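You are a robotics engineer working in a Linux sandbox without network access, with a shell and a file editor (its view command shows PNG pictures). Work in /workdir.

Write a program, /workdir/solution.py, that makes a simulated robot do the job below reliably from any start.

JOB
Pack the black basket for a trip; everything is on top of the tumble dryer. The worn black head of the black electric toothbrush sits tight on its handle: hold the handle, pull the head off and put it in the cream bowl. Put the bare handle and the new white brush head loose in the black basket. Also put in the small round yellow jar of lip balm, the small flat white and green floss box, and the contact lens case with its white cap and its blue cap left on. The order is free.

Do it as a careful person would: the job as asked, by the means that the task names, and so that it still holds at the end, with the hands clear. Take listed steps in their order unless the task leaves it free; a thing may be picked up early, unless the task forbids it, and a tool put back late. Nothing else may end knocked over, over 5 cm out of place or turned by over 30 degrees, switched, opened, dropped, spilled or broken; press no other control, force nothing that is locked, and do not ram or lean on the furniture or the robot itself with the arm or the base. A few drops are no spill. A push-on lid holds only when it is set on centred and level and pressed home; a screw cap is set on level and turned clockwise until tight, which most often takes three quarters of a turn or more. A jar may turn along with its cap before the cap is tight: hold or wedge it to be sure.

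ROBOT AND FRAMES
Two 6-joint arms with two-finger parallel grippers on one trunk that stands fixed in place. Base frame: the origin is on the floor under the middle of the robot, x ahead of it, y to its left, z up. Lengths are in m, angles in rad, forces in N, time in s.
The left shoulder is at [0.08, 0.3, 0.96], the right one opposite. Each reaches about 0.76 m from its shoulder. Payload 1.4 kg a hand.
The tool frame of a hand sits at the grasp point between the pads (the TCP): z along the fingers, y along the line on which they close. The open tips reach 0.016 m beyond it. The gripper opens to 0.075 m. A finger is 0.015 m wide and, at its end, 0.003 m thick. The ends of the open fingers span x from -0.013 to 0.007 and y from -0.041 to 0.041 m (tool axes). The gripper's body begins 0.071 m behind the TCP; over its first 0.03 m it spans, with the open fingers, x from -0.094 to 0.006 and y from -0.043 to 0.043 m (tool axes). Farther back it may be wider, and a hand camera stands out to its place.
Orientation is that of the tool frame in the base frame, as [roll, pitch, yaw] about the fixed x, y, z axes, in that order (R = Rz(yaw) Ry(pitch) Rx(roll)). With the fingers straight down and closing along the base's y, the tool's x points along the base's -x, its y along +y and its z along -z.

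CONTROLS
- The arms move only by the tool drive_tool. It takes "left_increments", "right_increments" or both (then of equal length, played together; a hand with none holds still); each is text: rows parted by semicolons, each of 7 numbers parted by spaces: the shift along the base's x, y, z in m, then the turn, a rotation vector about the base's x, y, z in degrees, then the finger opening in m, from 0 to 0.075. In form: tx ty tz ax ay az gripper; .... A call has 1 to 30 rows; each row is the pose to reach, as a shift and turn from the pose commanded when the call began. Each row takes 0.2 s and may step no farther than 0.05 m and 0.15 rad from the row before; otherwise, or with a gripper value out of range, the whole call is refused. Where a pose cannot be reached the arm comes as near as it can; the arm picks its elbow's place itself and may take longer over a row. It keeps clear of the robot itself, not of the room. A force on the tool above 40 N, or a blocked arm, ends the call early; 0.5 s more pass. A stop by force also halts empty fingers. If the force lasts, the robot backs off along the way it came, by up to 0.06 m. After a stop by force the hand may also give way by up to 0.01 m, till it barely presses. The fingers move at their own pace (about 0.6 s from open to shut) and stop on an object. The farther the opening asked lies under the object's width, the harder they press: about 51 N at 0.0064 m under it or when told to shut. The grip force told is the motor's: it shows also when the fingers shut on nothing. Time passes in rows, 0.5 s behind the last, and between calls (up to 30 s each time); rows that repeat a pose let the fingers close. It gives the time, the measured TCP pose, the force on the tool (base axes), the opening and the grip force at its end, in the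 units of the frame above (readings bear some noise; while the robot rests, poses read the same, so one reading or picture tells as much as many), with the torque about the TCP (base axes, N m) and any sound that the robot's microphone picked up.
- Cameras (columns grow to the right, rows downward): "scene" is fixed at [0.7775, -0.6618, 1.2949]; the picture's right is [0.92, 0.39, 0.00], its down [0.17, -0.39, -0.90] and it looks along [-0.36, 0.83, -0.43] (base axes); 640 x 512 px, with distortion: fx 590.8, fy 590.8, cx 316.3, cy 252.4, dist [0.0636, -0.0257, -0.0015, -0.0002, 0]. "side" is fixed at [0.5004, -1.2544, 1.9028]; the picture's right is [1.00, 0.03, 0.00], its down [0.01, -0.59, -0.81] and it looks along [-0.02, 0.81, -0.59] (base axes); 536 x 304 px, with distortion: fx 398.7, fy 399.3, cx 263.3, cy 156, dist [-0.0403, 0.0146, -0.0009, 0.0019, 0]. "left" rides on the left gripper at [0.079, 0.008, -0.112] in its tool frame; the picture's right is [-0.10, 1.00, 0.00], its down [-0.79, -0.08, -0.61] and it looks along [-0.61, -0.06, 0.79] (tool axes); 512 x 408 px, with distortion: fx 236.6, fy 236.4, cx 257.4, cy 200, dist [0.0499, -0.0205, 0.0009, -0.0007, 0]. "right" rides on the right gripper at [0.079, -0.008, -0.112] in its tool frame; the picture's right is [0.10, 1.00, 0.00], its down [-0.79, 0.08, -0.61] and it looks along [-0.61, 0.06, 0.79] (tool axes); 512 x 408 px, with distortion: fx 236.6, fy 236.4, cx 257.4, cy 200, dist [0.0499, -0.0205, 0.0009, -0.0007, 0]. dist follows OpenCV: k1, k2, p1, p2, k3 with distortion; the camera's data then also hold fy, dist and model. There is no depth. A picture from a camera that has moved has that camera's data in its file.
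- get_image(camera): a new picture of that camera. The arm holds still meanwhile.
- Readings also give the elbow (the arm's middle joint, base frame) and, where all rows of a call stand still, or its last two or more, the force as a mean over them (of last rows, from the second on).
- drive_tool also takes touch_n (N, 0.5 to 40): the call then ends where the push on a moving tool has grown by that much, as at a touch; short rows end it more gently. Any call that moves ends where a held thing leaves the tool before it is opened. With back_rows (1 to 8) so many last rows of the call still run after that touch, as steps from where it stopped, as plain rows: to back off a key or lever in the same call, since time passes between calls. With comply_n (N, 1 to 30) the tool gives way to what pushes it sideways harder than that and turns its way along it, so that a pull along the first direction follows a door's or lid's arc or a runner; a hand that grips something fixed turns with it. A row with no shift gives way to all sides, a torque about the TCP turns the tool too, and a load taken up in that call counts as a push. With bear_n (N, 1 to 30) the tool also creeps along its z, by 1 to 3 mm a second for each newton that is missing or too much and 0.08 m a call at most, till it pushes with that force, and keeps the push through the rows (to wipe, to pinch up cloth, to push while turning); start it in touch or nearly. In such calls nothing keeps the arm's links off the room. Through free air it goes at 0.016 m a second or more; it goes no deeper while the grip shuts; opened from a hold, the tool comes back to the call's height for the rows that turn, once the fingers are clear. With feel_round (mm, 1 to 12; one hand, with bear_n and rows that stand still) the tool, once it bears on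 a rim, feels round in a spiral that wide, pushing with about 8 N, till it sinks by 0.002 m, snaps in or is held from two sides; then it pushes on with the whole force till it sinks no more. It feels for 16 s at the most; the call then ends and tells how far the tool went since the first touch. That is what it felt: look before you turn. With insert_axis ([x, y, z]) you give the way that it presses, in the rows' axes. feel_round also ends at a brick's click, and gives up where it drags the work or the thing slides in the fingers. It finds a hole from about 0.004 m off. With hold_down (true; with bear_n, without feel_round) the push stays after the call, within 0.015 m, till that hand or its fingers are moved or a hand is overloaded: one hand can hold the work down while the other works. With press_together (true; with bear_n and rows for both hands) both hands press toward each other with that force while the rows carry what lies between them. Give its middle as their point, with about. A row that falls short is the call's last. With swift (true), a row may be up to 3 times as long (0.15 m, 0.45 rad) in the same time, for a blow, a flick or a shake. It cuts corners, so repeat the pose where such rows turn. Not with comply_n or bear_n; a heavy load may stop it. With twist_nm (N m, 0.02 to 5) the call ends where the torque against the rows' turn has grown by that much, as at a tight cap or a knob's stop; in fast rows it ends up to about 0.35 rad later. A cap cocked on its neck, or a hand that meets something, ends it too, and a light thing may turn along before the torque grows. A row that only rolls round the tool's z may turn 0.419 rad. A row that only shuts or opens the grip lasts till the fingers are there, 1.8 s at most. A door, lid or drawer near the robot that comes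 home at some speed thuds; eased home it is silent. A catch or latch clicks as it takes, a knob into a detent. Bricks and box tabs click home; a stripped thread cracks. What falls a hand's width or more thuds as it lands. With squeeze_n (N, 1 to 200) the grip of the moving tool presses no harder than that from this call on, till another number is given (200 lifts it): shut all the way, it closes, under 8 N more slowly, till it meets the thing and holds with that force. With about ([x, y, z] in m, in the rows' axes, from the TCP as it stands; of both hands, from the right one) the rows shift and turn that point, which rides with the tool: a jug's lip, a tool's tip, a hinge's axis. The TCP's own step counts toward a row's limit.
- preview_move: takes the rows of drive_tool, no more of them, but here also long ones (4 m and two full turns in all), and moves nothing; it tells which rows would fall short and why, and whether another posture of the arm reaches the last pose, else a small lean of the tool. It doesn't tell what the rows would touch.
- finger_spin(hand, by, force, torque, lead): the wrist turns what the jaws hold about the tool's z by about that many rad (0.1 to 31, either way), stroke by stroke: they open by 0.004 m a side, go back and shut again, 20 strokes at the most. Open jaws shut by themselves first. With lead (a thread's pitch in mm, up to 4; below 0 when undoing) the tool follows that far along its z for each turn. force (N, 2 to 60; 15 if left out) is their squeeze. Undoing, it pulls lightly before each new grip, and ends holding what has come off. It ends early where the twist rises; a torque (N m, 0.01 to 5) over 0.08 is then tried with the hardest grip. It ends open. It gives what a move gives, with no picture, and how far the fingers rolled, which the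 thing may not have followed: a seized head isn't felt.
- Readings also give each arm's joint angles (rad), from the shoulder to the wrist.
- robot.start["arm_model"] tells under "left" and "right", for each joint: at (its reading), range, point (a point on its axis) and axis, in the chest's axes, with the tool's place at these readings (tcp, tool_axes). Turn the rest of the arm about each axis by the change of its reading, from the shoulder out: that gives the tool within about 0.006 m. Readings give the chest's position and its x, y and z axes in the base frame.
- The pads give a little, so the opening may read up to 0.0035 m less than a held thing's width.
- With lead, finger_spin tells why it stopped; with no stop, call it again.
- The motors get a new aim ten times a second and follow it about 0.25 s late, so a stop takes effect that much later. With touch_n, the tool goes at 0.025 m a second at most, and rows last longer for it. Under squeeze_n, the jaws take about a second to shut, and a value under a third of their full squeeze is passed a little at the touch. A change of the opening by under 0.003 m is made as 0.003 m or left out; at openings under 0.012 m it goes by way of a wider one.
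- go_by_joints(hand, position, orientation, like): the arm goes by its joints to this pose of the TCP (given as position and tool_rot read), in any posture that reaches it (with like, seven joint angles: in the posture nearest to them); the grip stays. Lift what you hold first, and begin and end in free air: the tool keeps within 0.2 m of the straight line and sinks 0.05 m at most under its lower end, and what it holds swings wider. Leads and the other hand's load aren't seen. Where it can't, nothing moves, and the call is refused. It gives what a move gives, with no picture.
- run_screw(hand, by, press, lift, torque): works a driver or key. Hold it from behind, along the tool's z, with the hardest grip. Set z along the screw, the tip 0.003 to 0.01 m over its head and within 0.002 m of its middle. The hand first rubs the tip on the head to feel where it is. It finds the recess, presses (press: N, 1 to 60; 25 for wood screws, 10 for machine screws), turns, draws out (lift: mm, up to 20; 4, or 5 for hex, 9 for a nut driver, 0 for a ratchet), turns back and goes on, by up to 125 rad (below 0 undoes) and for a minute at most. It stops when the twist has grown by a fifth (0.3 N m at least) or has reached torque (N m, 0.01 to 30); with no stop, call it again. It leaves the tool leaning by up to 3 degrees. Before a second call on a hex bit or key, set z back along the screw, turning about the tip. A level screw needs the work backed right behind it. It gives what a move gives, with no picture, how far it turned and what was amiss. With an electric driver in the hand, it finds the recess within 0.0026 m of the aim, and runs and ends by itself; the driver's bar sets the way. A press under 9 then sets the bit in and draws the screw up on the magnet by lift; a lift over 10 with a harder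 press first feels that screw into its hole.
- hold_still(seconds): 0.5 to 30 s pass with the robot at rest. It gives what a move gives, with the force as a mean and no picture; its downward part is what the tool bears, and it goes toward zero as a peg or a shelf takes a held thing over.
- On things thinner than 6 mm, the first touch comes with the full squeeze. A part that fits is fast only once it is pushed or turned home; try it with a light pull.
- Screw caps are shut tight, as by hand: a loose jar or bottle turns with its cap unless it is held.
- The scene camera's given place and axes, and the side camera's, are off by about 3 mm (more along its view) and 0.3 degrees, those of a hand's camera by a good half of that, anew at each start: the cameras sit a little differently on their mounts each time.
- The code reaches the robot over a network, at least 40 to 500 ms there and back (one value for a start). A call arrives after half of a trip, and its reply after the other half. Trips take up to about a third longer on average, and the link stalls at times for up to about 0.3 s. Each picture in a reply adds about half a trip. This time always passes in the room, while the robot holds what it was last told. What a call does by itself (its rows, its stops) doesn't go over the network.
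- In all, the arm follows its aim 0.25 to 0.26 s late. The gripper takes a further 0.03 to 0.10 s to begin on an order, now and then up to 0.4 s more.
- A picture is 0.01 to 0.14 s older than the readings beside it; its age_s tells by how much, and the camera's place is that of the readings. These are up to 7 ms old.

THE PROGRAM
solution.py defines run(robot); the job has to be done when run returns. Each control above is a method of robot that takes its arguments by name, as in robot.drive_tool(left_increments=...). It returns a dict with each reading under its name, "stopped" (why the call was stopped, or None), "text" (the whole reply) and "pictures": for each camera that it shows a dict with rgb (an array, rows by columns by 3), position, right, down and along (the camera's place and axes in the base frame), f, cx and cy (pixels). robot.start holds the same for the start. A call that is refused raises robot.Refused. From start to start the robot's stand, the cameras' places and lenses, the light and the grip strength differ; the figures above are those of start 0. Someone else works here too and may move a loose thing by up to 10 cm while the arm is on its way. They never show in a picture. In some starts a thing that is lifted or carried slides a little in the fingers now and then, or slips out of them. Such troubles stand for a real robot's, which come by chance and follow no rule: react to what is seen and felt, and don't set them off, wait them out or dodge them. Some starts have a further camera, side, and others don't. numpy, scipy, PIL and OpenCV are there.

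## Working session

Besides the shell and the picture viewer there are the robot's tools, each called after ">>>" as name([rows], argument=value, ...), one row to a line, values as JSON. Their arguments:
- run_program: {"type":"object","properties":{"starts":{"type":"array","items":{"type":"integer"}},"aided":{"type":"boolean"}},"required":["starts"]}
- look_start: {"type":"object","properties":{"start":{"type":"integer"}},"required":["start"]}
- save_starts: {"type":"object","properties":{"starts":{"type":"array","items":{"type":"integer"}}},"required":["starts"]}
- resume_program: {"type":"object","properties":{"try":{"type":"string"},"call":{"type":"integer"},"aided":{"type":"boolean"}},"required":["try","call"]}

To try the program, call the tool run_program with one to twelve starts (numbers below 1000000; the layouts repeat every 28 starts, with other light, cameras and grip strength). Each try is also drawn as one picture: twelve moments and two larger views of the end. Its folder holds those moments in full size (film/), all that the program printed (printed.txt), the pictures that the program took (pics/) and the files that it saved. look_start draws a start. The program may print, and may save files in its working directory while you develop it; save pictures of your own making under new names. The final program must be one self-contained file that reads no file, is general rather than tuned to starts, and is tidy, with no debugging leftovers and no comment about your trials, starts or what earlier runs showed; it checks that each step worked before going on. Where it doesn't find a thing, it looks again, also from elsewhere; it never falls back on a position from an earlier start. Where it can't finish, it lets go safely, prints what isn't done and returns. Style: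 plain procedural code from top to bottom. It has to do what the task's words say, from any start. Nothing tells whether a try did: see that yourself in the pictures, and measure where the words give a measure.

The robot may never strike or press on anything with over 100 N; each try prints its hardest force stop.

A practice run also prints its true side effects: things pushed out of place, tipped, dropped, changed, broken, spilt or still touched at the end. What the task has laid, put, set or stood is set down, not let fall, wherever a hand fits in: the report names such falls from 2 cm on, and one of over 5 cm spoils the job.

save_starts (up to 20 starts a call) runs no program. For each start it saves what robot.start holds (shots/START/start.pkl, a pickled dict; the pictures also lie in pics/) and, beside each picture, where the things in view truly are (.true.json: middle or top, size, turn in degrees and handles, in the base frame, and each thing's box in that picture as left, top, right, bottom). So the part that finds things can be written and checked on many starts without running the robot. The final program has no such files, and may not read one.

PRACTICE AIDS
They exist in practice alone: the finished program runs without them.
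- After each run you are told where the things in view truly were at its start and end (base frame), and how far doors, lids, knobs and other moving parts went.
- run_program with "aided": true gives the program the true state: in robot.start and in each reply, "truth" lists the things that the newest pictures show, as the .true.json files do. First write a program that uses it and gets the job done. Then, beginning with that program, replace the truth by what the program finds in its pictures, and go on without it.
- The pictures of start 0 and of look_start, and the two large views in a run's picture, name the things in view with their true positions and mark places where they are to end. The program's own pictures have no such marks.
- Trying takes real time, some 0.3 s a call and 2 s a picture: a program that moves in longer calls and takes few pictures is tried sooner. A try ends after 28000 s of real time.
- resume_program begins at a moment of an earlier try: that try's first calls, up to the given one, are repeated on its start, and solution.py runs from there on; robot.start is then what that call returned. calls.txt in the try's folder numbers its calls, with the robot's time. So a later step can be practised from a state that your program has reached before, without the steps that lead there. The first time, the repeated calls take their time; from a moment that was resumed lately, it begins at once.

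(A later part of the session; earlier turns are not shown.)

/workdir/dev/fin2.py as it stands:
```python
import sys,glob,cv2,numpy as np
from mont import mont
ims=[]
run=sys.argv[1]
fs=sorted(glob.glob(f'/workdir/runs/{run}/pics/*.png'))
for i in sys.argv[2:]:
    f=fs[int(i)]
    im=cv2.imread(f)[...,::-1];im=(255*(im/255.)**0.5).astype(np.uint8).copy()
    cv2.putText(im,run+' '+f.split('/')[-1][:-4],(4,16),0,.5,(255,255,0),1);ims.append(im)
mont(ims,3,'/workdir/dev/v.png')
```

View /workdir/runs/031_start100/film.png

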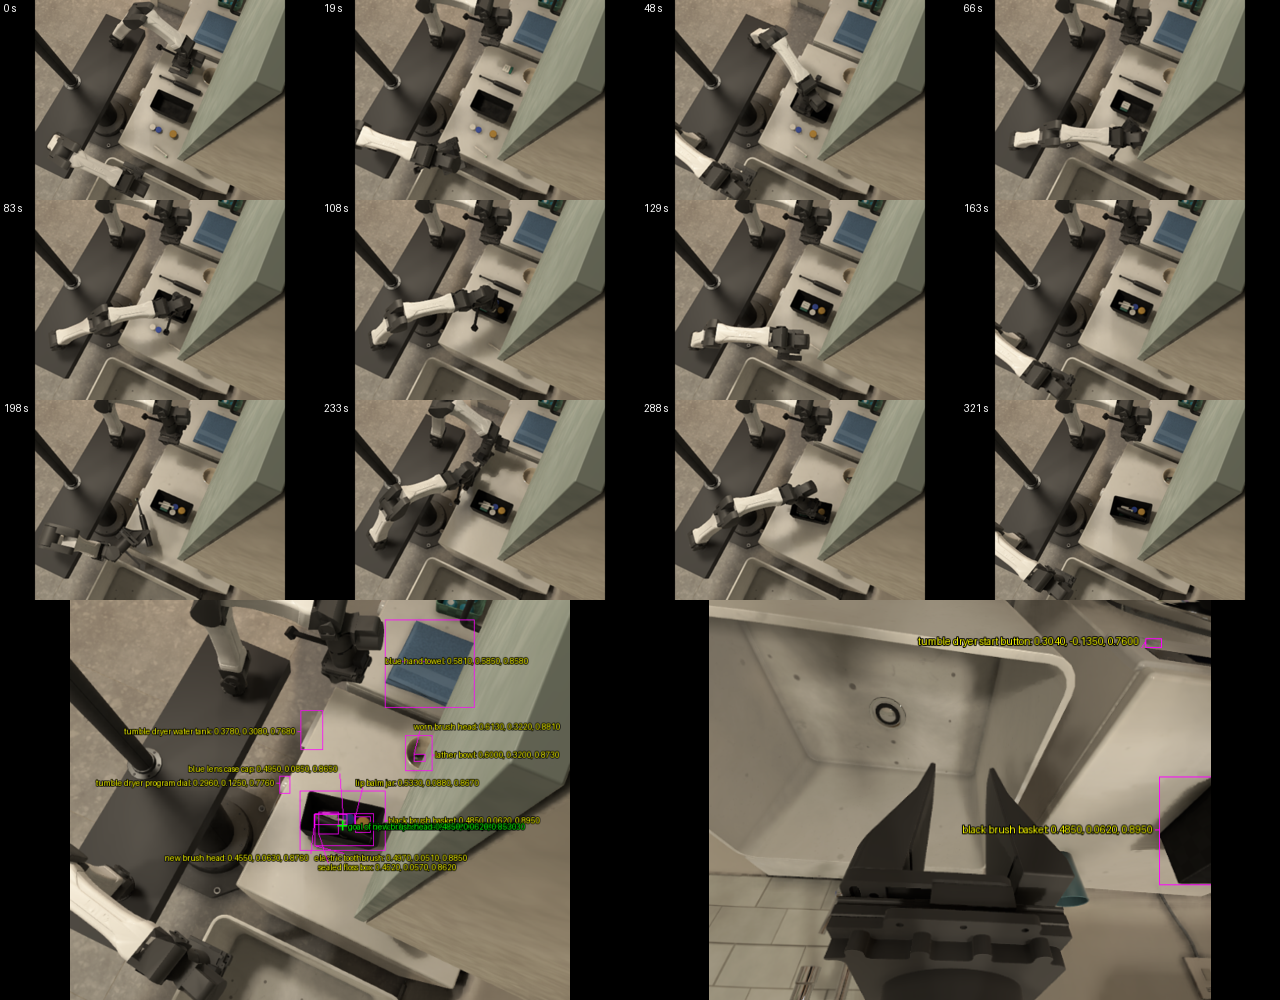

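```bash
cd /workdir; python dev/build.py; cat dev/harness.py | head -120; sed -n 1,200p src/3_motion.py
```

```text
1731 lines


# ---- development harness
import pickle as _pk, time as _tm, traceback as _tb
_LOG = []
_OUT = []
def _fmt(v):
    if isinstance(v, (float, np.floating)): return f"{v:.4g}" if abs(v) > 1 else f"{v:.4f}"
    if isinstance(v, np.ndarray):
        if v.shape == (4, 4):
            R = v[:3, :3]
            return f"<{v[0,3]:.3f},{v[1,3]:.3f},{v[2,3]:.3f}|{np.degrees(np.arctan2(-R[0,1],R[1,1])):.0f},{np.degrees(np.arctan2(-R[2,0],-R[2,2])):.0f},{np.degrees(np.arcsin(R[2,1])):.0f}>" if R[2,2] < 0.3 else f"({v[0,3]:.3f},{v[1,3]:.3f},{v[2,3]:.3f}|{np.degrees(heading(v)):.0f},t{np.degrees(np.arccos(min(R[2,2],1))):.0f})"
        return np.array2string(v.round(4), separator=',', suppress_small=True, max_line_width=300).replace(' ', '')
    return str(v)
def log(*a):
    _OUT.append(f"[{len(_LOG)} t{state['reading'].get('time',0):.0f}] " + " ".join(map(_fmt, a)))
class _Wrap:
    def __init__(s, r): s.r = r; s.start = r.start; s.Refused = r.Refused; s.truth = r.start.get('truth')
    def __getattr__(s, n):
        f = getattr(s.r, n)
        def g(**k):
            o = f(**k)
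            snap = {key: _pk.loads(_pk.dumps(state[key])) for key in state if key not in ('robot', 'trace', 'views')}
            _LOG.append((n, k, o, snap))
            if o.get('stopped'): log('STOP', o['stopped'][11:75])
            if 'heard' in o['text']: log('HEARD', [l for l in o['text'].splitlines() if 'heard' in l][0])
            if 'out of reach' in o['text'] or 'fell short' in o['text']: log('SHORT', [l for l in o['text'].splitlines() if 'out of reach' in l or 'fell short' in l][0][:120])
            if 'truth' in o: s.truth = o['truth']
            return o
        return g
def truth(name):
    return next((t for t in state['robot'].truth or [] if t['name'] == name and 'centre' in t), None)
_run = run
def run(robot):
    t0 = _tm.process_time()
    try:
        _run(_Wrap(robot))
    except Exception:
        print(_tb.format_exc()[-900:]); _OUT.append(_tb.format_exc())
    _OUT.append(f"cpu {_tm.process_time()-t0:.0f}")
    open('log.txt', 'w').write("\n".join(_OUT) + "\n")
    _pk.dump((robot.start, _LOG), open('log.pkl', 'wb'))
_NAMES = {'basket': ('black brush basket', 0), 'bowl': ('lather bowl', 0), 'mug': ('tooth mug', 0), 'lip balm': ('lip balm jar', 0), 'floss': ('sealed floss box', 90), 'toothbrush': ('electric toothbrush', 90), 'handle': ('electric toothbrush', 90), 'new head': ('new brush head', 180), 'worn head': ('worn brush head', 90), 'lens case': ('contact lens case', 0)}
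def errors(view):
    o = ''
    for n in view['seen']:
        t = truth(_NAMES[n][0]); P = state['places'][n]
        o += f" |{n[:5]}"
        if t: o += f" {(P[0,3]-t['centre'][0])*1e3:.0f},{(P[1,3]-t['centre'][1])*1e3:.0f}" + (f",{(np.degrees(heading(P))-t['yaw']-_NAMES[n][1]+180)%360-180:.0f}" if THINGS[n]['period'] else '')
    for h, (n, g) in state['held'].items():
        t = truth(_NAMES[n][0]); P = tool_pose(h) @ g @ shift(0, 0, middle_of(n)[2])
        if t: o += f" ||held {n[:5]} {(P[0,3]-t['centre'][0])*1e3:.0f},{(P[1,3]-t['centre'][1])*1e3:.0f},{(P[2,3]-t['centre'][2])*1e3:.0f} y{(np.degrees(heading(P))-t['yaw']-_NAMES[n][1]+180)%360-180:.0f} t{np.degrees(np.arccos(min(P[2,2],1))):.0f}/{t['tilt']} foot{t['foot_top_z'][0]}"
    return o

def peek(hand):
    state['robot'].get_image(camera=hand)
    log('peek', hand, errors(dict(seen=[n for n in state['places'] if n in ('basket', 'bowl')])))
# ---------------------------------------------------------------- keeping clear

def shell(layers, spacing):
    """Points on a body whose layers are given as z, lowest x, highest x, lowest y and highest y."""
    points = []
    for lower, upper in zip(layers, layers[1:]):
        for z, x0, x1, y0, y1 in np.linspace(lower, upper, int((lower[0] - upper[0]) / spacing) + 2):
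            corners = np.array([(x0, y0, z), (x1, y0, z), (x1, y1, z), (x0, y1, z), (x0, y0, z)])
            for start, end in zip(corners, corners[1:]):
                points.append(np.linspace(start, end, int(np.linalg.norm(end - start) / spacing) + 1, endpoint=False))
    return np.unique(np.concatenate(points).round(5), axis=0)


FINGER = shell([(0.016, -0.008, 0.007, 0, 0.003), (-0.05, -0.07, 0.008, 0, 0.025),
                (-0.071, -0.08, 0.008, 0, 0.025)], 0.011)
HOUSING = np.concatenate([
    shell([(-0.071, -0.094, 0.006, -0.043, 0.043), (-0.1, -0.094, 0.006, -0.043, 0.043)], 0.016),
    shell([(-0.13, -0.11, 0.0, -0.05, 0.05), (-0.23, -0.11, 0.0, -0.05, 0.05)], 0.04),
    shell([(-0.105, 0.0, 0.06, -0.008, 0.008), (-0.12, 0.0, 0.06, -0.008, 0.008)], 0.017),
    shell([(-0.098, 0.06, 0.1, -0.022, 0.022), (-0.135, 0.06, 0.1, -0.022, 0.022)], 0.015)])


def hand_points(gap):
    finger = FINGER + [0, gap / 2, 0]
    return np.concatenate([finger, finger * [1, -1, 1], HOUSING])


def thing_points(name):
    """Points on the box round a thing, with its rounded corners."""
    length, width, corner, height, _ = THINGS[name]["size"]
    ring = slab(length, width, corner, 0, THINGS[name].get("middle", 0))[::3]
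    ring = np.concatenate([np.linspace(start, end, int(np.linalg.norm(end - start) / 0.015) + 1, endpoint=False)
                           for start, end in zip(ring, np.roll(ring, -1, 0))])
    return np.concatenate([ring, ring + [0, 0, height]])


def distance_to(name, pose, points, kind="solid"):
    """How far points are from a thing: as a "solid", from a "hollow" vessel's walls or from their "inside" alone."""
    length, width, corner, height, taper = THINGS[name]["size"]
    x, y, z = np.moveaxis(moved(inv(pose).astype(np.float32), points), -1, 0)
    x, y = np.abs(x - THINGS[name].get("middle", 0)) - length + corner, np.abs(y) - width + corner
    side = np.hypot(np.maximum(x, 0), np.maximum(y, 0)) + np.minimum(np.maximum(x, y), 0) - corner
    if taper:
        inner = -side - WALL - taper * np.clip(1 - z / height, 0, 1)
        side = dict(solid=side - 0.004, hollow=np.maximum(side - 0.004, inner), inside=inner)[kind]
    return np.hypot(np.maximum(side, 0), np.maximum(z - height, 0)) + np.minimum(np.maximum(side, z - height), 0)


def clearance(poses, points, things, kind="solid"):
    """For each pose, how far the points that ride on it stay from these things (FAR at the most)."""
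    cloud = moved(poses.astype(np.float32), points.astype(np.float32))
    least = np.full(cloud.shape[:-1], FAR, np.float32)
    for name, pose in things.items():
        box = moved(pose, thing_points(name))
        low, high = box.min(0) - FAR, box.max(0) + FAR
        near = cloud[..., 2] < high[2]
        for axis in (0, 1):
            near &= (cloud[..., axis] > low[axis]) & (cloud[..., axis] < high[axis])
        least[near] = np.minimum(least[near], distance_to(name, pose, cloud[near], kind))
    return least.min(-1)


def apart(poses, points, others):
    """For each pose, how far the points that ride on it stay from other points (2 FAR at the most)."""
    return np.minimum(cKDTree(others).query(moved(poses, points), distance_upper_bound=2 * FAR)[0].min(-1), 2 * FAR)


def lowest(poses, points):
    """For each pose, how high the lowest of its points is over the top."""
    return (poses[..., 2, :3] @ points.T).min(-1) + poses[..., 2, 3] - top()


def over_top(points):
    """How far points lie inside the part of the top that things were seen to stand on."""
    near, far = state["known top"]
    return np.minimum(points[..., :2] - near, far - points[..., :2]).min(-1)


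def drop_margin(name, points):
    """How far a carried thing at these points is from falling where it could not be fetched back."""
    inside = over_top(points) + 0.015
    if name not in ("worn head", "toothbrush"):
        return inside
    local = np.abs(moved(inv(state["places"]["basket"]), points))[..., :2]
    return np.minimum(inside, (local - THINGS["basket"]["size"][:2]).max(-1) - 0.01)


def obstacles(*apart_from):
    return {name: pose for name, pose in state["places"].items() if name not in apart_from}


def load_points(hand):
    """Points of what the hand holds, in the tool's frame."""
    if hand not in state["held"]:
        return np.zeros((0, 3))
    name, pose = state["held"][hand]
    return moved(pose, thing_points(name))


def other_hand(hand):
    return HANDS[hand == "left"]


def body_of(hand):
    """Points of a hand and its load, where they are now."""
    return moved(tool_pose(hand), np.concatenate([hand_points(finger_gap(hand)), load_points(hand)]))


def best_of(merit, low, high, count=300, rounds=7):
    """The values between low and high with the highest merit, and that merit, by ever closer sampling."""
    random = np.random.default_rng(0)
    low, high = np.array(low, float), np.array(high, float)
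    values = random.uniform(low, high, (6 * count, len(low)))
    merits = merit(*values.T)
    for width in 0.16 * 0.68 ** np.arange(rounds):
        kept = np.argsort(-merits)[:count // 15]
        fresh = values[random.choice(kept, count)] + width * (high - low) * random.normal(size=(count, len(low)))
        fresh = np.clip(fresh, low, high)
        values, merits = np.concatenate([values[kept], fresh]), np.r_[merits[kept], merit(*fresh.T)]
    return values[merits.argmax()], merits.max()


def shortfall(value, wanted):
    return np.maximum(wanted - value, 0)


# ---------------------------------------------------------------- moving

def bearing(hand, poses):
    """The direction from the shoulder to these poses."""
    shoulder = moved(state["chest"], np.array(state["arms"][hand]["point"][:1]))[0]
    return np.arctan2(poses[..., 1, 3] - shoulder[1], poses[..., 0, 3] - shoulder[0])


def leaned_out(hand, poses, angles):
    """The poses with the fingers turned away from the shoulder by these angles."""
    way = bearing(hand, poses)
    zero = np.zeros(np.broadcast(way, angles).shape)
    return displaced(poses, np.stack([zero, zero, zero, angles * np.sin(way), -angles * np.cos(way), zero], -1))


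def within_reach(hand, poses):
    """The poses, leaned out just as far as the arm needs it, and the room that it then has."""
    options = leaned_out(hand, poses[:, None], span(0, 50, 1.5) * DEG)
    room = inverse(hand, options)[1]
    choice = np.minimum(room, 0).argmax(1)
    return options[np.arange(len(poses)), choice], room[np.arange(len(poses)), choice]


def between(start, end, step):
    """Poses from start (left out) to end, a row apart."""
    change = difference(start, end)
    count = int(max(np.linalg.norm(change[:3]) / step, np.linalg.norm(change[3:]) / ROW_TURN)) + 1
    return list(displaced(start, np.outer(np.arange(1, count + 1) / count, change)))


def as_read(hand, pose):
    """What the arm reads when its tool truly is at this pose."""
    return inv(correction(hand, inverse(hand, pose)[0] - joint_errors(hand), joint_errors(hand))) @ pose


def play(rows, **options):
    """Drives the hands through lists of commanded poses; tells whether they got to the end."""
    count = max(map(len, rows.values()))
    for first in range(0, count, 24):
        batch = {hand: [poses[min(row, len(poses) - 1)] for row in range(first, min(first + 24, count))]
                 for hand, poses in rows.items()}
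        for hand, poses in batch.items():
            poses[:1] = between(state["commanded"][hand], poses[0], LONG_STEP)
            changes = [difference(state["commanded"][hand], pose) / np.repeat([1, DEG], 3) for pose in poses]
            options[hand + "_increments"] = "; ".join(
                " ".join(f"{value:.5f}" for value in (*change, state["gaps"][hand])) for change in changes)
        state["reading"] = state["robot"].drive_tool(**options)
        stopped = bool(state["reading"]["stopped"])
        cut_short = stopped or "out of reach" in state["reading"]["text"]
        for hand, poses in batch.items():
            state["commanded"][hand] = read_pose(hand) if cut_short else poses[-1]
            miss = difference(state["commanded"][hand], poses[-1])
            stopped = stopped or np.linalg.norm(miss[:3]) > 0.025 or np.linalg.norm(miss[3:]) > 0.25
        if stopped:
            return False
    return True


def follow(hand, path, step=ROW_STEP, **options):
    """Moves a hand through true poses."""
    rows = [state["commanded"][hand]]
    for pose in path:
        rows += between(rows[-1], as_read(hand, pose), step)
    return play({hand: rows[1:]}, **options)


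def nudge(hand, change, step=ROW_STEP, **options):
    """Shifts and turns the commanded pose of a hand."""
    start = state["commanded"][hand]
    return play({hand: between(start, displaced(start, change), step)}, **options)


def pressing(hand):
    """How far under the hand its command lies."""
```

>>> run_program(starts=[100,102], aided=true)

```text
start 100: the program ran to its end; ended at 307 s after 220 calls; force stops 0; side effects: none; picture: runs/032_start100/film.png
truly, at the start (base frame, m): electric toothbrush middle [0.506, 0.22, 0.866], turned -90.0 degrees; black brush basket top [0.48, 0.08, 0.853], turned 0.0 degrees; lip balm jar middle [0.54, -0.03, 0.863], turned -90.0 degrees; sealed floss box middle [0.47, 0.32, 0.858], turned -90.0 degrees; contact lens case middle [0.45, -0.04, 0.856], turned 0.0 degrees; new brush head middle [0.519, -0.131, 0.856], turned 0.0 degrees; worn brush head middle [0.389, 0.22, 0.865], turned -90.0 degrees; tumble dryer water tank middle [0.378, 0.308, 0.768], slid to 0.0 (shut 0.0, open 0.2); lather bowl middle [0.6, 0.32, 0.873], turned -90.0 degrees; tumble dryer program dial middle [0.296, 0.125, 0.776], turned to 0.0 degrees (shut 0.0, open 315.0); black brush basket middle [0.48, 0.08, 0.895], turned 0.0 degrees; washing machine start button middle [0.324, 0.495, 0.76], slid to -0.0 (shut 0.0, open 0.002); white lens case cap middle [0.434, -0.04, 0.86], turned 0.0 degrees; blue lens case cap middle [0.466, -0.04, 0.86], turned 0.0 degrees; blue hand towel middle [0.581, 0.585, 0.858], its own corners [[0.428, 0.484, 0.855], [0.728, 0.484, 0.854], [0.729, 0.492, 0.863], [0.431, 0.493, 0.864]], 58% lying open; tooth mug middle [0.7, -0.1, 0.898], turned -90.0 degrees
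truly, at the end (base frame, m): electric toothbrush middle [0.488, 0.073, 0.884], turned -97.0 degrees; black brush basket top [0.48, 0.08, 0.853], turned 0.0 degrees; lip balm jar middle [0.531, 0.101, 0.867], turned -78.0 degrees; sealed floss box middle [0.444, 0.07, 0.862], turned -177.0 degrees; new brush head middle [0.456, 0.113, 0.869], turned 156.0 degrees; tumble dryer water tank middle [0.378, 0.308, 0.768], slid to 0.0 (shut 0.0, open 0.2); lather bowl middle [0.6, 0.32, 0.873], turned -90.0 degrees; worn brush head middle [0.606, 0.316, 0.88], turned 117.0 degrees; tumble dryer start button middle [0.304, -0.135, 0.76], slid to -0.0 (shut 0.0, open 0.002); tumble dryer program dial middle [0.296, 0.125, 0.776], turned to 0.0 degrees (shut 0.0, open 315.0); blue lens case cap middle [0.494, 0.101, 0.864], turned 89.0 degrees; black brush basket middle [0.48, 0.08, 0.895], turned 0.0 degrees; white lens case cap middle [0.493, 0.069, 0.864], turned 89.0 degrees; blue hand towel middle [0.581, 0.585, 0.858], its own corners [[0.428, 0.484, 0.855], [0.728, 0.484, 0.854], [0.729, 0.492, 0.863], [0.431, 0.493, 0.864]], 58% lying open
truly, parts that move: tumble dryer water tank slides from 0 (shut) to 200 (open) mm: 0 at the start, 0 to 0 on the way, 0 at the end; tumble dryer program dial turns from 0 (shut) to 315 (open) degrees: 0 at the start, 0 to 0 on the way, 0 at the end; washing machine start button slides from 0 (shut) to 2 (open) mm: -0 at the start, -0 to -0 on the way, -0 at the end; tumble dryer power button slides from 0 (shut) to 2 (open) mm: -0 at the start, -0 to -0 on the way, -0 at the end; toothbrush power button slides from 0 (shut) to 3 (open) mm: -0 at the start, -0 to -0 on the way, -0 at the end; tumble dryer door turns from 0 (shut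) to 130 (open) degrees: 0 at the start, 0 to 0 on the way, 0 at the end; washing machine program dial turns from 0 (shut) to 315 (open) degrees: 0 at the start, 0 to 0 on the way, 0 at the end; tumble dryer start button slides from 0 (shut) to 2 (open) mm: -0 at the start, -0 to -0 on the way, -0 at the end

start 102: the program ran to its end; ended at 362 s after 221 calls; force stops 0; side effects: none; picture: runs/032_start102/film.png
truly, at the start (base frame, m): electric toothbrush middle [0.556, 0.12, 0.866], turned -90.0 degrees; black brush basket top [0.53, -0.02, 0.853], turned 0.0 degrees; lip balm jar middle [0.59, -0.13, 0.863], turned -90.0 degrees; sealed floss box middle [0.52, 0.22, 0.858], turned -90.0 degrees; contact lens case middle [0.5, -0.14, 0.856], turned 0.0 degrees; new brush head middle [0.569, -0.231, 0.856], turned 0.0 degrees; tumble dryer start button middle [0.354, -0.235, 0.76], slid to -0.0 (shut 0.0, open 0.002); tumble dryer water tank middle [0.428, 0.208, 0.768], slid to 0.0 (shut 0.0, open 0.2); washing machine start button middle [0.374, 0.395, 0.76], slid to -0.0 (shut 0.0, open 0.002); worn brush head middle [0.439, 0.12, 0.865], turned -90.0 degrees; white lens case cap middle [0.484, -0.14, 0.86], turned 0.0 degrees; blue lens case cap middle [0.516, -0.14, 0.86], turned 0.0 degrees; tumble dryer power button middle [0.354, -0.13, 0.76], slid to -0.0 (shut 0.0, open 0.002); washing machine power button middle [0.374, 0.5, 0.76], slid to -0.0 (shut 0.0, open 0.002); lather bowl middle [0.65, 0.22, 0.873], turned -90.0 degrees; blue hand towel middle [0.631, 0.485, 0.858], its own corners [[0.478, 0.384, 0.855], [0.778, 0.384, 0.854], [0.779, 0.392, 0.863], [0.481, 0.393, 0.864]], 58% lying open
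truly, at the end (base frame, m): electric toothbrush middle [0.519, -0.03, 0.891], turned 103.0 degrees; black brush basket top [0.53, -0.02, 0.853], turned 0.0 degrees; lip balm jar middle [0.573, -0.007, 0.867], turned -67.0 degrees; sealed floss box middle [0.514, -0.032, 0.862], turned -177.0 degrees; new brush head middle [0.493, 0.01, 0.861], turned -91.0 degrees; tumble dryer start button middle [0.354, -0.235, 0.76], slid to -0.0 (shut 0.0, open 0.002); tumble dryer water tank middle [0.428, 0.208, 0.768], slid to 0.0 (shut 0.0, open 0.2); tumble dryer power button middle [0.354, -0.13, 0.76], slid to -0.0 (shut 0.0, open 0.002); blue hand towel middle [0.631, 0.485, 0.858], its own corners [[0.478, 0.384, 0.855], [0.778, 0.384, 0.854], [0.779, 0.392, 0.863], [0.481, 0.393, 0.864]], 58% lying open; worn brush head middle [0.648, 0.224, 0.882], turned -97.0 degrees; lather bowl middle [0.65, 0.22, 0.873], turned -90.0 degrees; black brush basket middle [0.53, -0.02, 0.895], turned 0.0 degrees
truly, parts that move: tumble dryer start button slides from 0 (shut) to 2 (open) mm: -0 at the start, -0 to -0 on the way, -0 at the end; tumble dryer water tank slides from 0 (shut) to 200 (open) mm: 0 at the start, 0 to 0 on the way, 0 at the end; washing machine start button slides from 0 (shut) to 2 (open) mm: -0 at the start, -0 to -0 on the way, -0 at the end; tumble dryer power button slides from 0 (shut) to 2 (open) mm: -0 at the start, -0 to -0 on the way, -0 at the end; washing machine power button slides from 0 (shut) to 2 (open) mm: -0 at the start, -0 to -0 on the way, -0 at the end; tumble dryer program dial turns from 0 (shut) to 315 (open) degrees: 0 at the start, 0 to 0 on the way, 0 at the end; toothbrush power button slides from 0 (shut) to 3 (open) mm: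 0.7 at the start, -0 to 0.7 on the way, -0 at the end; tumble dryer door turns from 0 (shut) to 130 (open) degrees: 0 at the start, 0 to 0 on the way, 0 at the end
```

```bash
cd /workdir; cp dev/final_v9.py solution.py; sed -n '150,182p' runs/031_start100/calls.txt | tr '\n' ';'; echo; ls runs/031_start102/pics/*.png | xargs -n1 basename | tr '\n' ' '; cd dev; python fin2.py 031_start100 20 21 22 23 24 26; cp v.png v1.png; python fin2.py 031_start102 -20 -19 -18 -17 -16 -15 -14 -13 -12 -11 -10 -9 -8 -7 -5; sed -n 200,290p ../src/3_motion.py
```

```text
150 245.5 s drive_tool;151 246.3 s drive_tool;152 247.2 s drive_tool;153 248.2 s drive_tool;154 249.2 s drive_tool;155 250.1 s drive_tool;156 250.8 s drive_tool;157 252.0 s drive_tool;158 252.8 s drive_tool;159 253.7 s drive_tool;160 254.7 s drive_tool;161 255.7 s drive_tool;162 259.3 s drive_tool;163 263.3 s drive_tool;164 264.2 s drive_tool;165 265.2 s drive_tool;166 266.2 s drive_tool;167 267.1 s drive_tool;168 268.4 s drive_tool;169 269.1 s drive_tool;170 270.3 s drive_tool;171 271.1 s drive_tool;172 272.0 s drive_tool;173 273.1 s drive_tool;174 279.8 s drive_tool;175 279.8 s get_image;176 283.6 s drive_tool;177 283.6 s get_image;178 285.1 s drive_tool;179 286.1 s drive_tool;180 287.2 s drive_tool;181 288.3 s drive_tool;182 289.3 s drive_tool;
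000_left.png 000_right.png 000_scene.png 000_side.png 003_left.png 006_left.png 008_left.png 012_right.png 015_right.png 017_right.png 021_left.png 031_left.png 049_right.png 059_right.png 076_right.png 085_right.png 101_right.png 104_right.png 112_right.png 130_left.png 164_left.png 180_left.png 206_right.png 216_right.png 229_left.png 231_left.png 234_left.png 237_right.png 239_right.png 242_right.png     """How far under the hand its command lies."""
    return read_pose(hand)[2, 3] - state["commanded"][hand][2, 3]


def approach(hand, path):
    """Goes from pose to pose, making up for the soft joints each time; tells whether nothing was in the way."""
    for pose in path:
        miss = difference(read_pose(hand), as_read(hand, pose))
        if np.linalg.norm(miss[:3]) > 0.0015 and not (nudge(hand, miss, 0.012) and pressing(hand) < BLOCKED):
            return False
    return True


def set_gap(hand, gap, **options):
    state["gaps"][hand] = float(np.clip(gap, 0, FULL_OPEN))
    return play({hand: [state["commanded"][hand]] * 2}, **options)


def route(hand, goal):
    """The lowest and straightest way to the goal, up, across and down, that keeps clear; or else the clearest."""
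    start = tool_pose(hand)
    ends = inverse(hand, np.array([start, goal]))[0]
    count = max(len(between(start, goal, ROW_STEP)) + 1, int(np.abs(ends[1] - ends[0]).max() / ROW_TURN) + 2)
    across = forward(hand, np.linspace(*ends, count))
    across[:, :3, 3] = np.linspace(start[:3, 3], goal[:3, 3], count)
    arc = np.sin(np.linspace(0, np.pi, count))
    load, others = load_points(hand), body_of(other_hand(hand))
    points = np.concatenate([hand_points(max(finger_gap(hand), state["gaps"][hand])), load])
    bends = span(-0.09, 0.09, 0.045) if len(load) else [0]
    options = np.transpose(combinations(span(min(start[2, 3], goal[2, 3]), top() + 0.25, 0.015), bends, bends))
    best, best_margin = None, -np.inf
    for level, x, y in sorted(options, key=lambda option: option[0] + 0.6 * np.hypot(*option[1:])):
        raised = shift(x * arc, y * arc, shortfall(across[:, 2, 3], level)) @ across
        path = np.array([start] + between(start, raised[0], 0.02) + list(raised) + between(raised[-1], goal, 0.02))
        to_ends = np.linalg.norm(path[:, None, :2, 3] - [start[:2, 3], goal[:2, 3]], axis=-1)
        path, room = within_reach(hand, path)
        free = np.minimum(clearance(path, points, obstacles()), lowest(path, points) + 0.005)
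        if len(load):
            free = np.minimum(free, drop_margin(state["held"][hand][0], moved(path, load).mean(1)) + 0.02)
        free = np.minimum(free, apart(path, points[::3], others) - 0.01)
        wanted = np.minimum(0.02, (free[[0, -1]] - 0.003 + 0.4 * to_ends).min(1))
        margin = min((free - wanted).min(), room.min() / 5 + 0.01)
        if margin > best_margin:
            best, best_margin = path[1:], margin
        if margin >= 0:
            break
    return best, best_margin


def note_loss(hand):
    """From now on the hand's load counts as lying somewhere on the top."""
    name, pose = state["held"].pop(hand)
    state["resting"].append(name)
    state["lost"][name] = tool_pose(hand) @ pose
    log("LOST", name, tool_pose(hand))  #D


def holds(hand):
    """Whether the hand has a load that has not slipped out."""
    if hand in state["held"] and finger_gap(hand) < 0.6 * state["widths"][hand]:
        note_loss(hand)
    return hand in state["held"]


def travel(hand, goal):
    """Takes a hand to a pose in free air; tells whether it got there with all that it held.

    A hand that is held up on its way goes back to where it started.
    """
    loaded, start = holds(hand), tool_pose(hand)
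    path, margin = route(hand, goal)
    log("travel", hand, len(path), "margin", margin, "top", path[:, 2, 3].max())  #D
    if margin < -0.02:
        return False
    arrived = follow(hand, path, LONG_STEP)
    if not arrived:
        set_gap(hand, state["gaps"][hand])
    if holds(hand) != loaded:
        return False
    if not arrived:
        reached = np.linalg.norm(path[:, :3, 3] - tool_pose(hand)[:3, 3], axis=1).argmin()
        follow(hand, [*path[:reached][::-1], start])
    return arrived
```

View /workdir/dev/v1.png

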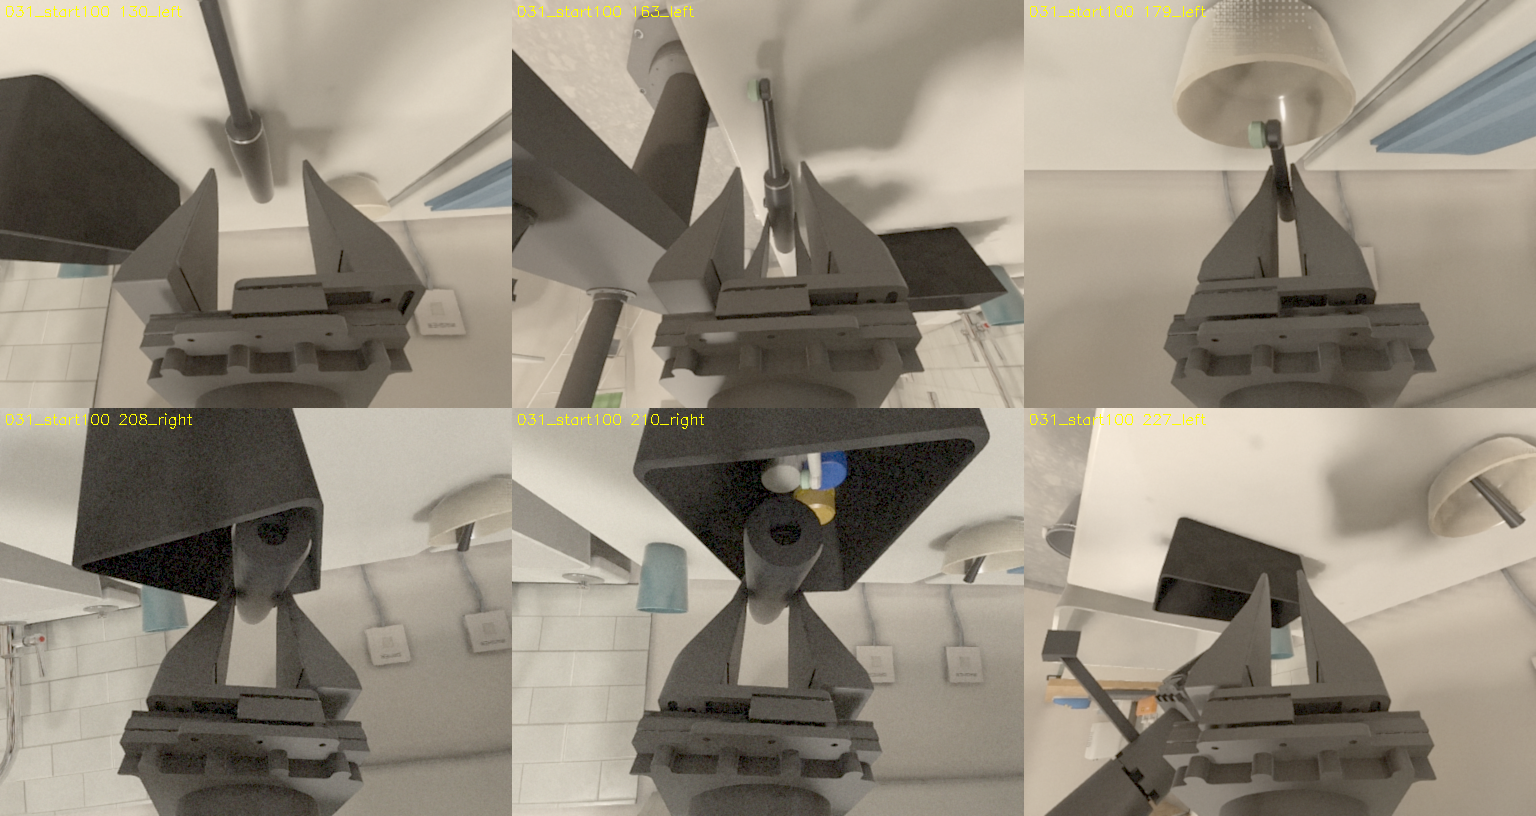

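```bash
cd /workdir; cat src/4_plans.py
```

```text
# ---------------------------------------------------------------- planning

def middle_of(name):
    return np.array([THINGS[name].get("middle", 0), 0, THINGS[name]["size"][3] / 2])


def finger_tips(gap):
    return np.array(combinations([-0.008, 0.007], [-gap / 2, gap / 2], [0.016])).T


def open_for(width):
    return min(width + 0.026, FULL_OPEN)


def release_gap(hand):
    return max(finger_gap(hand) + 0.008, 0.018)


def grasp_on(name, option, yaw, pitch, roll, aside=0.0):
    """Tool poses, in a resting thing's frame, that have the finger tips on the top at both sides of it."""
    axes = turn("z", option[1] * DEG + yaw) @ shift(0, aside) @ pointing(0.0, pitch, roll)
    height = -(axes[..., 2, :3] @ finger_tips(open_for(option[3])).T).min(-1)
    middle = middle_of(name)[2]
    return shift(option[0], 0, middle) @ axes @ shift(0, 0, (height - middle) / axes[..., 2, 2])


def hover_over(grasp):
    return grasp @ shift(0, 0, -0.055)


def grasp_merit(hand, grasps, width, things):
    """How well grasps, and the ways to them, suit the arm and keep clear of other things."""
    poses = np.array([grasps, grasps @ shift(0, 0, -0.028), hover_over(grasps)])
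    room = inverse(hand, poses[::2])[1].min(0)
    free = np.zeros(len(grasps))
    usable = room > min(-0.05, np.median(room))
    free[usable] = clearance(poses[:, usable], hand_points(open_for(width)), things).min(0)
    return -(0.1 * shortfall(room, 0.15) + shortfall(room, 0.1) + shortfall(free, 0.02) + 8 * shortfall(free, 0.004))


def grips_for(hand, name):
    """The grips that let this hand go on with the thing."""
    grips = THINGS[name]["grips"]
    if name == "toothbrush":
        return [option for option in grips if option[1] == PULL_GRIPS[hand][1]]
    vessel = state["places"][GOALS[name][0]]
    over = shift(*vessel[:2, 3], top() + 0.05) @ pointing(bearing(hand, vessel), 40 * DEG)
    return grips if inverse(hand, over)[1] > 0 else []


def plan_grasp(hand, name, option):
    """The merit and the tool's pose, in the thing's frame, of the best grasp with one of its grips."""
    _, _, leeway, width, best_pitch = option

    def merit(yaw, pitch, roll, aside):
        grasps = state["places"][name] @ grasp_on(name, option, yaw, pitch, roll, aside)
        return (grasp_merit(hand, grasps, width, obstacles(name)) - 0.3 * width
                - 0.05 * (pitch - best_pitch * DEG) ** 2 - 0.06 * np.abs(roll) - 2 * np.abs(aside))

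    values, value = best_of(merit, [-leeway * DEG, -30 * DEG, -15 * DEG, -0.008],
                            [leeway * DEG, 40 * DEG, 15 * DEG, 0.008], 90, 7)
    return value, grasp_on(name, option, *values)


def best_grasp(name, options):
    """Of pairs of a hand and a grip, the best one's merit, grasp, width and hand."""
    plans = [(*plan_grasp(hand, name, option), option[3], hand) for hand, option in options]
    return max(plans, key=lambda plan: plan[0], default=(-np.inf, None, None, None))


def way_into(hand, vessel, poses, lean, back):
    """The poses from over a vessel's rim down to these; the hand leans out more, and stands back, at the top."""
    rim = top() + THINGS[vessel]["size"][3]
    points = np.concatenate([finger_tips(finger_gap(hand)), load_points(hand)])
    rise = shortfall(lowest(leaned_out(hand, poses, lean), points) + top(), rim + 0.018)
    way = bearing(hand, poses)
    return np.array([shift(-share * back * np.cos(way), -share * back * np.sin(way), share * rise)
                     @ leaned_out(hand, poses, share * lean) for share in (1, 0.7, 0.45, 0.2, 0)])


def contents(vessel):
    return {name: pose for name, pose in state["packed"].items() if GOALS[name][0] == vessel}


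def settled(name, pose):
    """Where a thing let go at this pose in its vessel comes to lie: on the floor or on what is there."""
    x, y, _ = moved(pose, middle_of(name)[None])[0]
    poses = shift(x, y, span(FLOOR, 0.05, 0.002)) @ turn("z", heading(pose))
    free = clearance(poses, np.concatenate([thing_points(name), [middle_of(name)]]), contents(GOALS[name][0]))
    return poses[np.argmax(free > -0.004)]


def plan_placing(hand, vessel):
    """The poses, in the vessel's frame, of the way that sets the hand's load down best in it."""
    name, pose_in_hand = state["held"][hand]
    place = state["places"][vessel]
    length, width, _, _, taper = THINGS[vessel]["size"]
    load, fingers = load_points(hand), hand_points(release_gap(hand))
    centre = moved(pose_in_hand, middle_of(name)[None])[0]
    packed = {other: place @ pose for other, pose in contents(vessel).items()}
    aim = np.array(GOALS[name][1:])
    # A brush head is too long for the bowl's floor, so it goes in one end first; the light bowl needs more room.
    bed, margin, slope = (0.025, 0.014, 0.25) if vessel == "bowl" else (FLOOR, 0.008, 0)

    def ways(x, y, height, yaw, pitch, roll, lean, back):
        axes = pointing(bearing(hand, place) + yaw, pitch, roll) @ shift(*-centre)
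        poses = shift(*(place @ shift(x, y, 0))[..., :3, 3].T) @ axes
        poses = shift(0, 0, FLOOR + height - lowest(poses, load)) @ poses
        return way_into(hand, vessel, poses, lean, back)

    def merit(*values):
        poses = ways(*values)
        room = inverse(hand, poses[::2])[1].min(0)
        rest = poses[-1] @ pose_in_hand
        fall = moved(poses[-1], centre[None])[:, 0, 2] - top() - bed - middle_of(name)[2]
        tilt = np.arccos(np.clip(rest[:, 2, 2], -1, 1)) if name in COLOURED else np.abs(np.arcsin(rest[:, 2, 0]))
        cost = (fall + 2 * shortfall(0.014, fall)
                + 0.02 * tilt + 0.3 * shortfall(0.45, tilt) + 0.15 * shortfall(tilt, slope)
                + 0.04 * shortfall(room, 0.15) + shortfall(room, 0.03)
                + 0.4 * np.linalg.norm(np.transpose(values[:2]) - aim, axis=1)
                + 0.03 * shortfall(1.15, np.abs(values[3])) + 0.005 * values[6]
                + 8 * shortfall(distance_to(vessel, place, moved(poses[-1], load), "inside").min(1), 0.002)
                + 8 * shortfall(clearance(poses[-1], fingers[::6], {vessel: place}, "hollow"), 0.002))
        hopeful = cost < np.percentile(cost, 40)
        poses = poses[:, hopeful]
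        free = np.minimum(clearance(poses, fingers, obstacles(), "hollow"),
                          clearance(poses, load, obstacles(), "hollow") + 0.003).min(0)
        free = np.minimum(free, lowest(poses[-1], fingers) - FLOOR + 0.008)
        loose = clearance(poses[-2:], np.concatenate([load, fingers]), packed).min(0)
        cost[hopeful] += (3 * shortfall(free, margin) + 8 * shortfall(free, 0.004)
                          + shortfall(loose, 0.004) + 4 * shortfall(loose, 0))
        return np.where(hopeful, -cost, -1 - cost)

    reach = np.array([length, width]) - taper - WALL - THINGS[name]["size"][1]
    low = np.r_[-reach, 0.002, np.array([-115, -10, -35, 0]) * DEG, 0]
    high = np.r_[reach, 0.036, np.array([115, 45, 35, 25]) * DEG, 0.035]
    values = best_of(merit, low, high, 750, 10)[0]
    log("plan", name, hand, values[:3], (values[3:7] / DEG).round(), values[7])  #D
    return inv(place) @ ways(*values[:, None])[:, 0]


def room_to_roll(name, places, things):
    """The merit of places on the top: a thing there has room at both its sides and is far from the edges."""
    lane = np.array([places @ shift(0, aside) for aside in (-0.07, -0.035, 0, 0.035, 0.07)])
    cramp = shortfall(clearance(lane, thing_points(name), things), FAR)
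    return -2 * cramp[2] - cramp.mean(0) - shortfall(over_top(moved(lane, thing_points(name))), 0.015).max(-1).mean(0)


def plan_rest(hand):
    """A free place on the top where the hand can lay its load down, without lifting it over something."""
    name, pose = state["held"][hand]
    now = tool_pose(hand) @ pose

    def merit(x, y, spin):
        places = on_top(x, y, heading(now) + spin)
        halfway = on_top((x + now[0, 3]) / 2, (y + now[1, 3]) / 2, heading(now) + spin / 2)
        return (grasp_merit(hand, places @ inv(pose), finger_gap(hand), obstacles())
                + room_to_roll(name, places, obstacles())
                - shortfall(clearance(halfway, thing_points(name), obstacles()), 0.01)
                - 0.15 * np.hypot(x - now[0, 3], y - now[1, 3]) - 0.002 * np.abs(spin))

    near, far = state["known top"]
    x, y, spin = best_of(merit, np.r_[near, -np.pi], np.r_[far, np.pi])[0]
    return on_top(x, y, heading(now) + spin)


def rolled(angle):
    """Turns the toothbrush's frame about its long axis."""
    return shift(0, 0, HANDLE_AXIS) @ turn("x", angle) @ shift(0, 0, -HANDLE_AXIS)


def plan_handover(giver):
    """Where to hold the toothbrush up, and the other hand's grasp in its frame, a third of a turn round it."""
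    taker = other_hand(giver)
    along, way, _, _, pitch = grips_for(taker, "toothbrush")[0]
    from_above = shift(along, 0, HANDLE_AXIS) @ pointing(way * DEG, pitch * DEG)
    grasps = {giver: inv(state["held"][giver][1]), taker: rolled((way / 90 - 1) * 115 * DEG) @ from_above}

    def place(x, y, height, yaw, roll):
        return shift(0, 0, height) @ on_top(x, y, yaw) @ rolled(roll)

    def merit(*values):
        places = place(*values)
        cost = 0.2 * values[2] + 0.3 * shortfall(drop_margin("toothbrush", places[:, :3, 3]), 0.04)
        bodies = [(places, thing_points("toothbrush"))]
        for hand, grasp in grasps.items():
            poses = np.array([places @ grasp, places @ hover_over(grasp)])
            room = inverse(hand, poses)[1].min(0)
            cost += 0.1 * shortfall(room, 0.25) + shortfall(room, 0.05)
            bodies += [(pose, hand_points(FULL_OPEN)) for pose in poses]
        hopeful = cost < np.percentile(cost, 25)
        for poses, points in bodies:
            sunk = shift(0, 0, -0.015) @ poses[hopeful]
            cost[hopeful] += 3 * shortfall(np.minimum(clearance(sunk, points, obstacles()), lowest(sunk, points)), FAR)
        return np.where(hopeful, -cost, -1 - cost)

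    near, far = state["known top"]
    values = best_of(merit, np.r_[near, 0.05, np.array([-150, -130]) * DEG],
                     np.r_[far, 0.22, np.array([0, 130]) * DEG], 900, 10)[0]
    log("handover plan", values[:3], (values[3:] / DEG).round())  #D
    return place(*values), grasps[taker]


def plan_pull(carrier):
    """Where to lay the toothbrush, each hand's grasp in its frame and each hand's signed share of the pull."""
    things = obstacles()
    near, far = state["known top"]
    bodies = {"left": moved(shift(HEAD_ON_HANDLE), thing_points("worn head")), "right": thing_points("handle")}

    def plan(x, y, yaw, share, left_pitch, right_pitch, roll):
        grasps = {"left": grasp_on("toothbrush", PULL_GRIPS["left"], 0.0, left_pitch, 0.0),
                  "right": grasp_on("toothbrush", PULL_GRIPS["right"], 0.0, right_pitch, roll)}
        return on_top(x, y, yaw), grasps, {"left": -share, "right": 1 - share}

    def merit(*values):
        places, grasps, shares = plan(*values)
        free = clearance(places, thing_points("toothbrush"), things)
        cost = (shortfall(free, 0.025) + 8 * shortfall(free, 0.01) + 0.06 * np.abs(values[6])
                + 0.5 * shortfall(over_top(places[:, :3, 3]), 0.04)
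                + 0.5 * shortfall(0.3, np.linalg.norm(places[:, :2, 3] - things["bowl"][:2, 3], axis=1)))
        strokes = {hand: np.array([places @ shift(part * PULL * shares[hand], 0, 0.015) for part in (0, 0.3, 0.6, 1)])
                   for hand in HANDS}
        for hand, pitch in zip(HANDS, values[4:6]):
            inside = over_top(moved(strokes[hand], bodies[hand]).mean(-2))
            cost += (0.05 * (pitch - PULL_GRIPS[hand][4] * DEG) ** 2 + 0.5 * shortfall(inside, 0.01).mean(0)
                     + 0.2 * shortfall(inverse(hand, strokes[hand] @ grasps[hand])[1].min(0), 0.15))
        hopeful = cost < np.percentile(cost, 25)
        for hand in HANDS:
            grasp, stroke, width = grasps[hand][hopeful], strokes[hand][:, hopeful], PULL_GRIPS[hand][3]
            free = np.minimum(clearance(stroke @ grasp, hand_points(width), things),
                              clearance(stroke, bodies[hand], things)).min(0)
            cost[hopeful] += (shortfall(free, 0.025) + 8 * shortfall(free, 0.018)
                              - grasp_merit(hand, places[hopeful] @ grasp, width + 0.015, things))
        spacing = apart(inv(grasps["left"][hopeful]) @ grasps["right"][hopeful], hand_points(0.04), hand_points(0.03))
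        cost[hopeful] += (shortfall(spacing, 0.03) + 8 * shortfall(spacing, 0.015)
                          - grasp_merit(carrier, places[hopeful] @ inv(state["held"][carrier][1]), 0.027, things))
        return np.where(hopeful, -cost, -1 - cost)

    values = best_of(merit, np.r_[near - 0.01, -0.75 * np.pi, 0, np.array([15, 10, -10]) * DEG],
                     np.r_[far, 0, 1, np.array([40, 40, 10]) * DEG], 1500, 10)[0]
    log("pull plan", values[:2], (values[[2, 4, 5, 6]] / DEG).round(), values[3])  #D
    return plan(*values)
```

```bash
cd /workdir; sed -n '130,176p' runs/031_start100/calls.txt | sed 's/ s drive_tool//' | tr '\n' ';'; echo; cat > solution.py <<'E'
import numpy as np
def run(robot):
    r = robot.get_image(camera="scene")
    for k in ("time","left_position","left_tool_rot","right_position","right_tool_rot","right_finger_gap","right_contact_force"): print(k, r[k])
    for c in ("scene","right"):
        r = robot.get_image(camera=c)
        for t in r.get("truth", []):
            if t["name"] in ("black brush basket","electric toothbrush","lather bowl") and "centre" in t: print(c, t["name"], t["centre"], t["yaw"], t["tilt"])
E
grep -n "pull\|set down\|travel\|plan" runs/032_start100/log.txt | tail -n 28 | cut -c1-170
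```

```text
130 214.2;131 215.0;132 216.2;133 221.4;134 221.4 s get_image;135 222.8;136 223.8;137 224.7;138 225.5;139 226.7;140 227.6;141 229.0;142 230.4;143 231.8;144 233.1;145 234.5;146 235.8;147 242.3;148 244.2;149 244.3 s get_image;150 245.5;151 246.3;152 247.2;153 248.2;154 249.2;155 250.1;156 250.8;157 252.0;158 252.8;159 253.7;160 254.7;161 255.7;162 259.3;163 263.3;164 264.2;165 265.2;166 266.2;167 267.1;168 268.4;169 269.1;170 270.3;171 271.1;172 272.0;173 273.1;174 279.8;175 279.8 s get_image;176 283.6;
77:[121 t166] travel left 21 margin 0.0002 top 1
78:[122 t172] travel right 26 margin 0.0030 top 1.018
81:[131 t188] travel left 18 margin 0.0030 top 1.037
82:[132 t192] pull plan [0.3364,0.2225] [-96.,16.,37.,-4.] 0.0463
83:[132 t192] travel right 23 margin -0.0138 top 0.9860
84:[136 t205] set down toothbrush (-0.144,0.143,0.000|-96,t0) [-0.0001,-0.0019,-0.0087] 0.0187
90:[145 t211] travel left 18 margin 0.0037 top 1.02
95:[155 t224] pull [0.006,-0.002,0.,-0.012,-0.017,-0.007] [0.009,-0.001,0.,0.006,0.024,-0.005] 0.0095 0.0273 False
96:[156 t225] pull [0.014,-0.005,0.002,-0.019,-0.055,-0.006] [0.018,-0.003,0.005,0.018,0.055,-0.] 0.0095 0.0273 False
97:[157 t226] pull [0.022,-0.007,0.003,-0.027,-0.095,-0.006] [0.028,-0.005,0.009,0.025,0.088,0.012] 0.0095 0.0273 False
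98:[158 t228] pull [0.031,-0.008,0.004,-0.031,-0.139,-0.003] [0.037,-0.006,0.015,0.032,0.125,0.023] 0.0095 0.0269 False
99:[159 t229] pull [0.04,-0.009,0.006,-0.03,-0.178,-0.003] [0.047,-0.006,0.02,0.04,0.157,0.033] 0.0095 0.0273 False
101:[160 t230] pull [-0.,-0.004,0.002,-0.011,-0.013,0.003] [0.103,-0.003,0.01,0.008,0.034,0.006] 0.0095 0.0273 True
102:[160 t230] plan worn head left [0.0035,-0.0024,0.0232] [-18.,45.,-0.,3.] 0.0119
103:[160 t230] travel left 17 margin 0.0025 top 0.9377
108:[176 t246] travel left 15 margin 0.0068 top 1.02
109:[177 t250] travel right 15 margin 0.0030 top 0.9356
110:[181 t256] set down handle (-0.085,0.182,0.000|-115,t0) [-0.0047,-0.0088,-0.0081] 0.0231
117:[190 t263] plan handle right [0.0012,-0.0066,0.0213] [-49.,43.,-0.,4.] 0.0046
118:[190 t263] travel right 20 margin 0.0030 top 0.9959
123:[206 t283] travel left 7 margin 0.0100 top 1.04
125:[208 t285] travel left 8 margin 0.0094 top 1.04
127:[210 t288] travel left 10 margin 0.0100 top 1.01
129:[212 t291] travel left 10 margin 0.0100 top 1.02
130:[213 t294] travel right 18 margin 0.0100 top 1.04
132:[215 t298] travel right 8 margin 0.0100 top 1.039
134:[217 t301] travel right 10 margin 0.0100 top 1.006
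136:[219 t304] travel right 10 margin 0.0100 top 1.02
```

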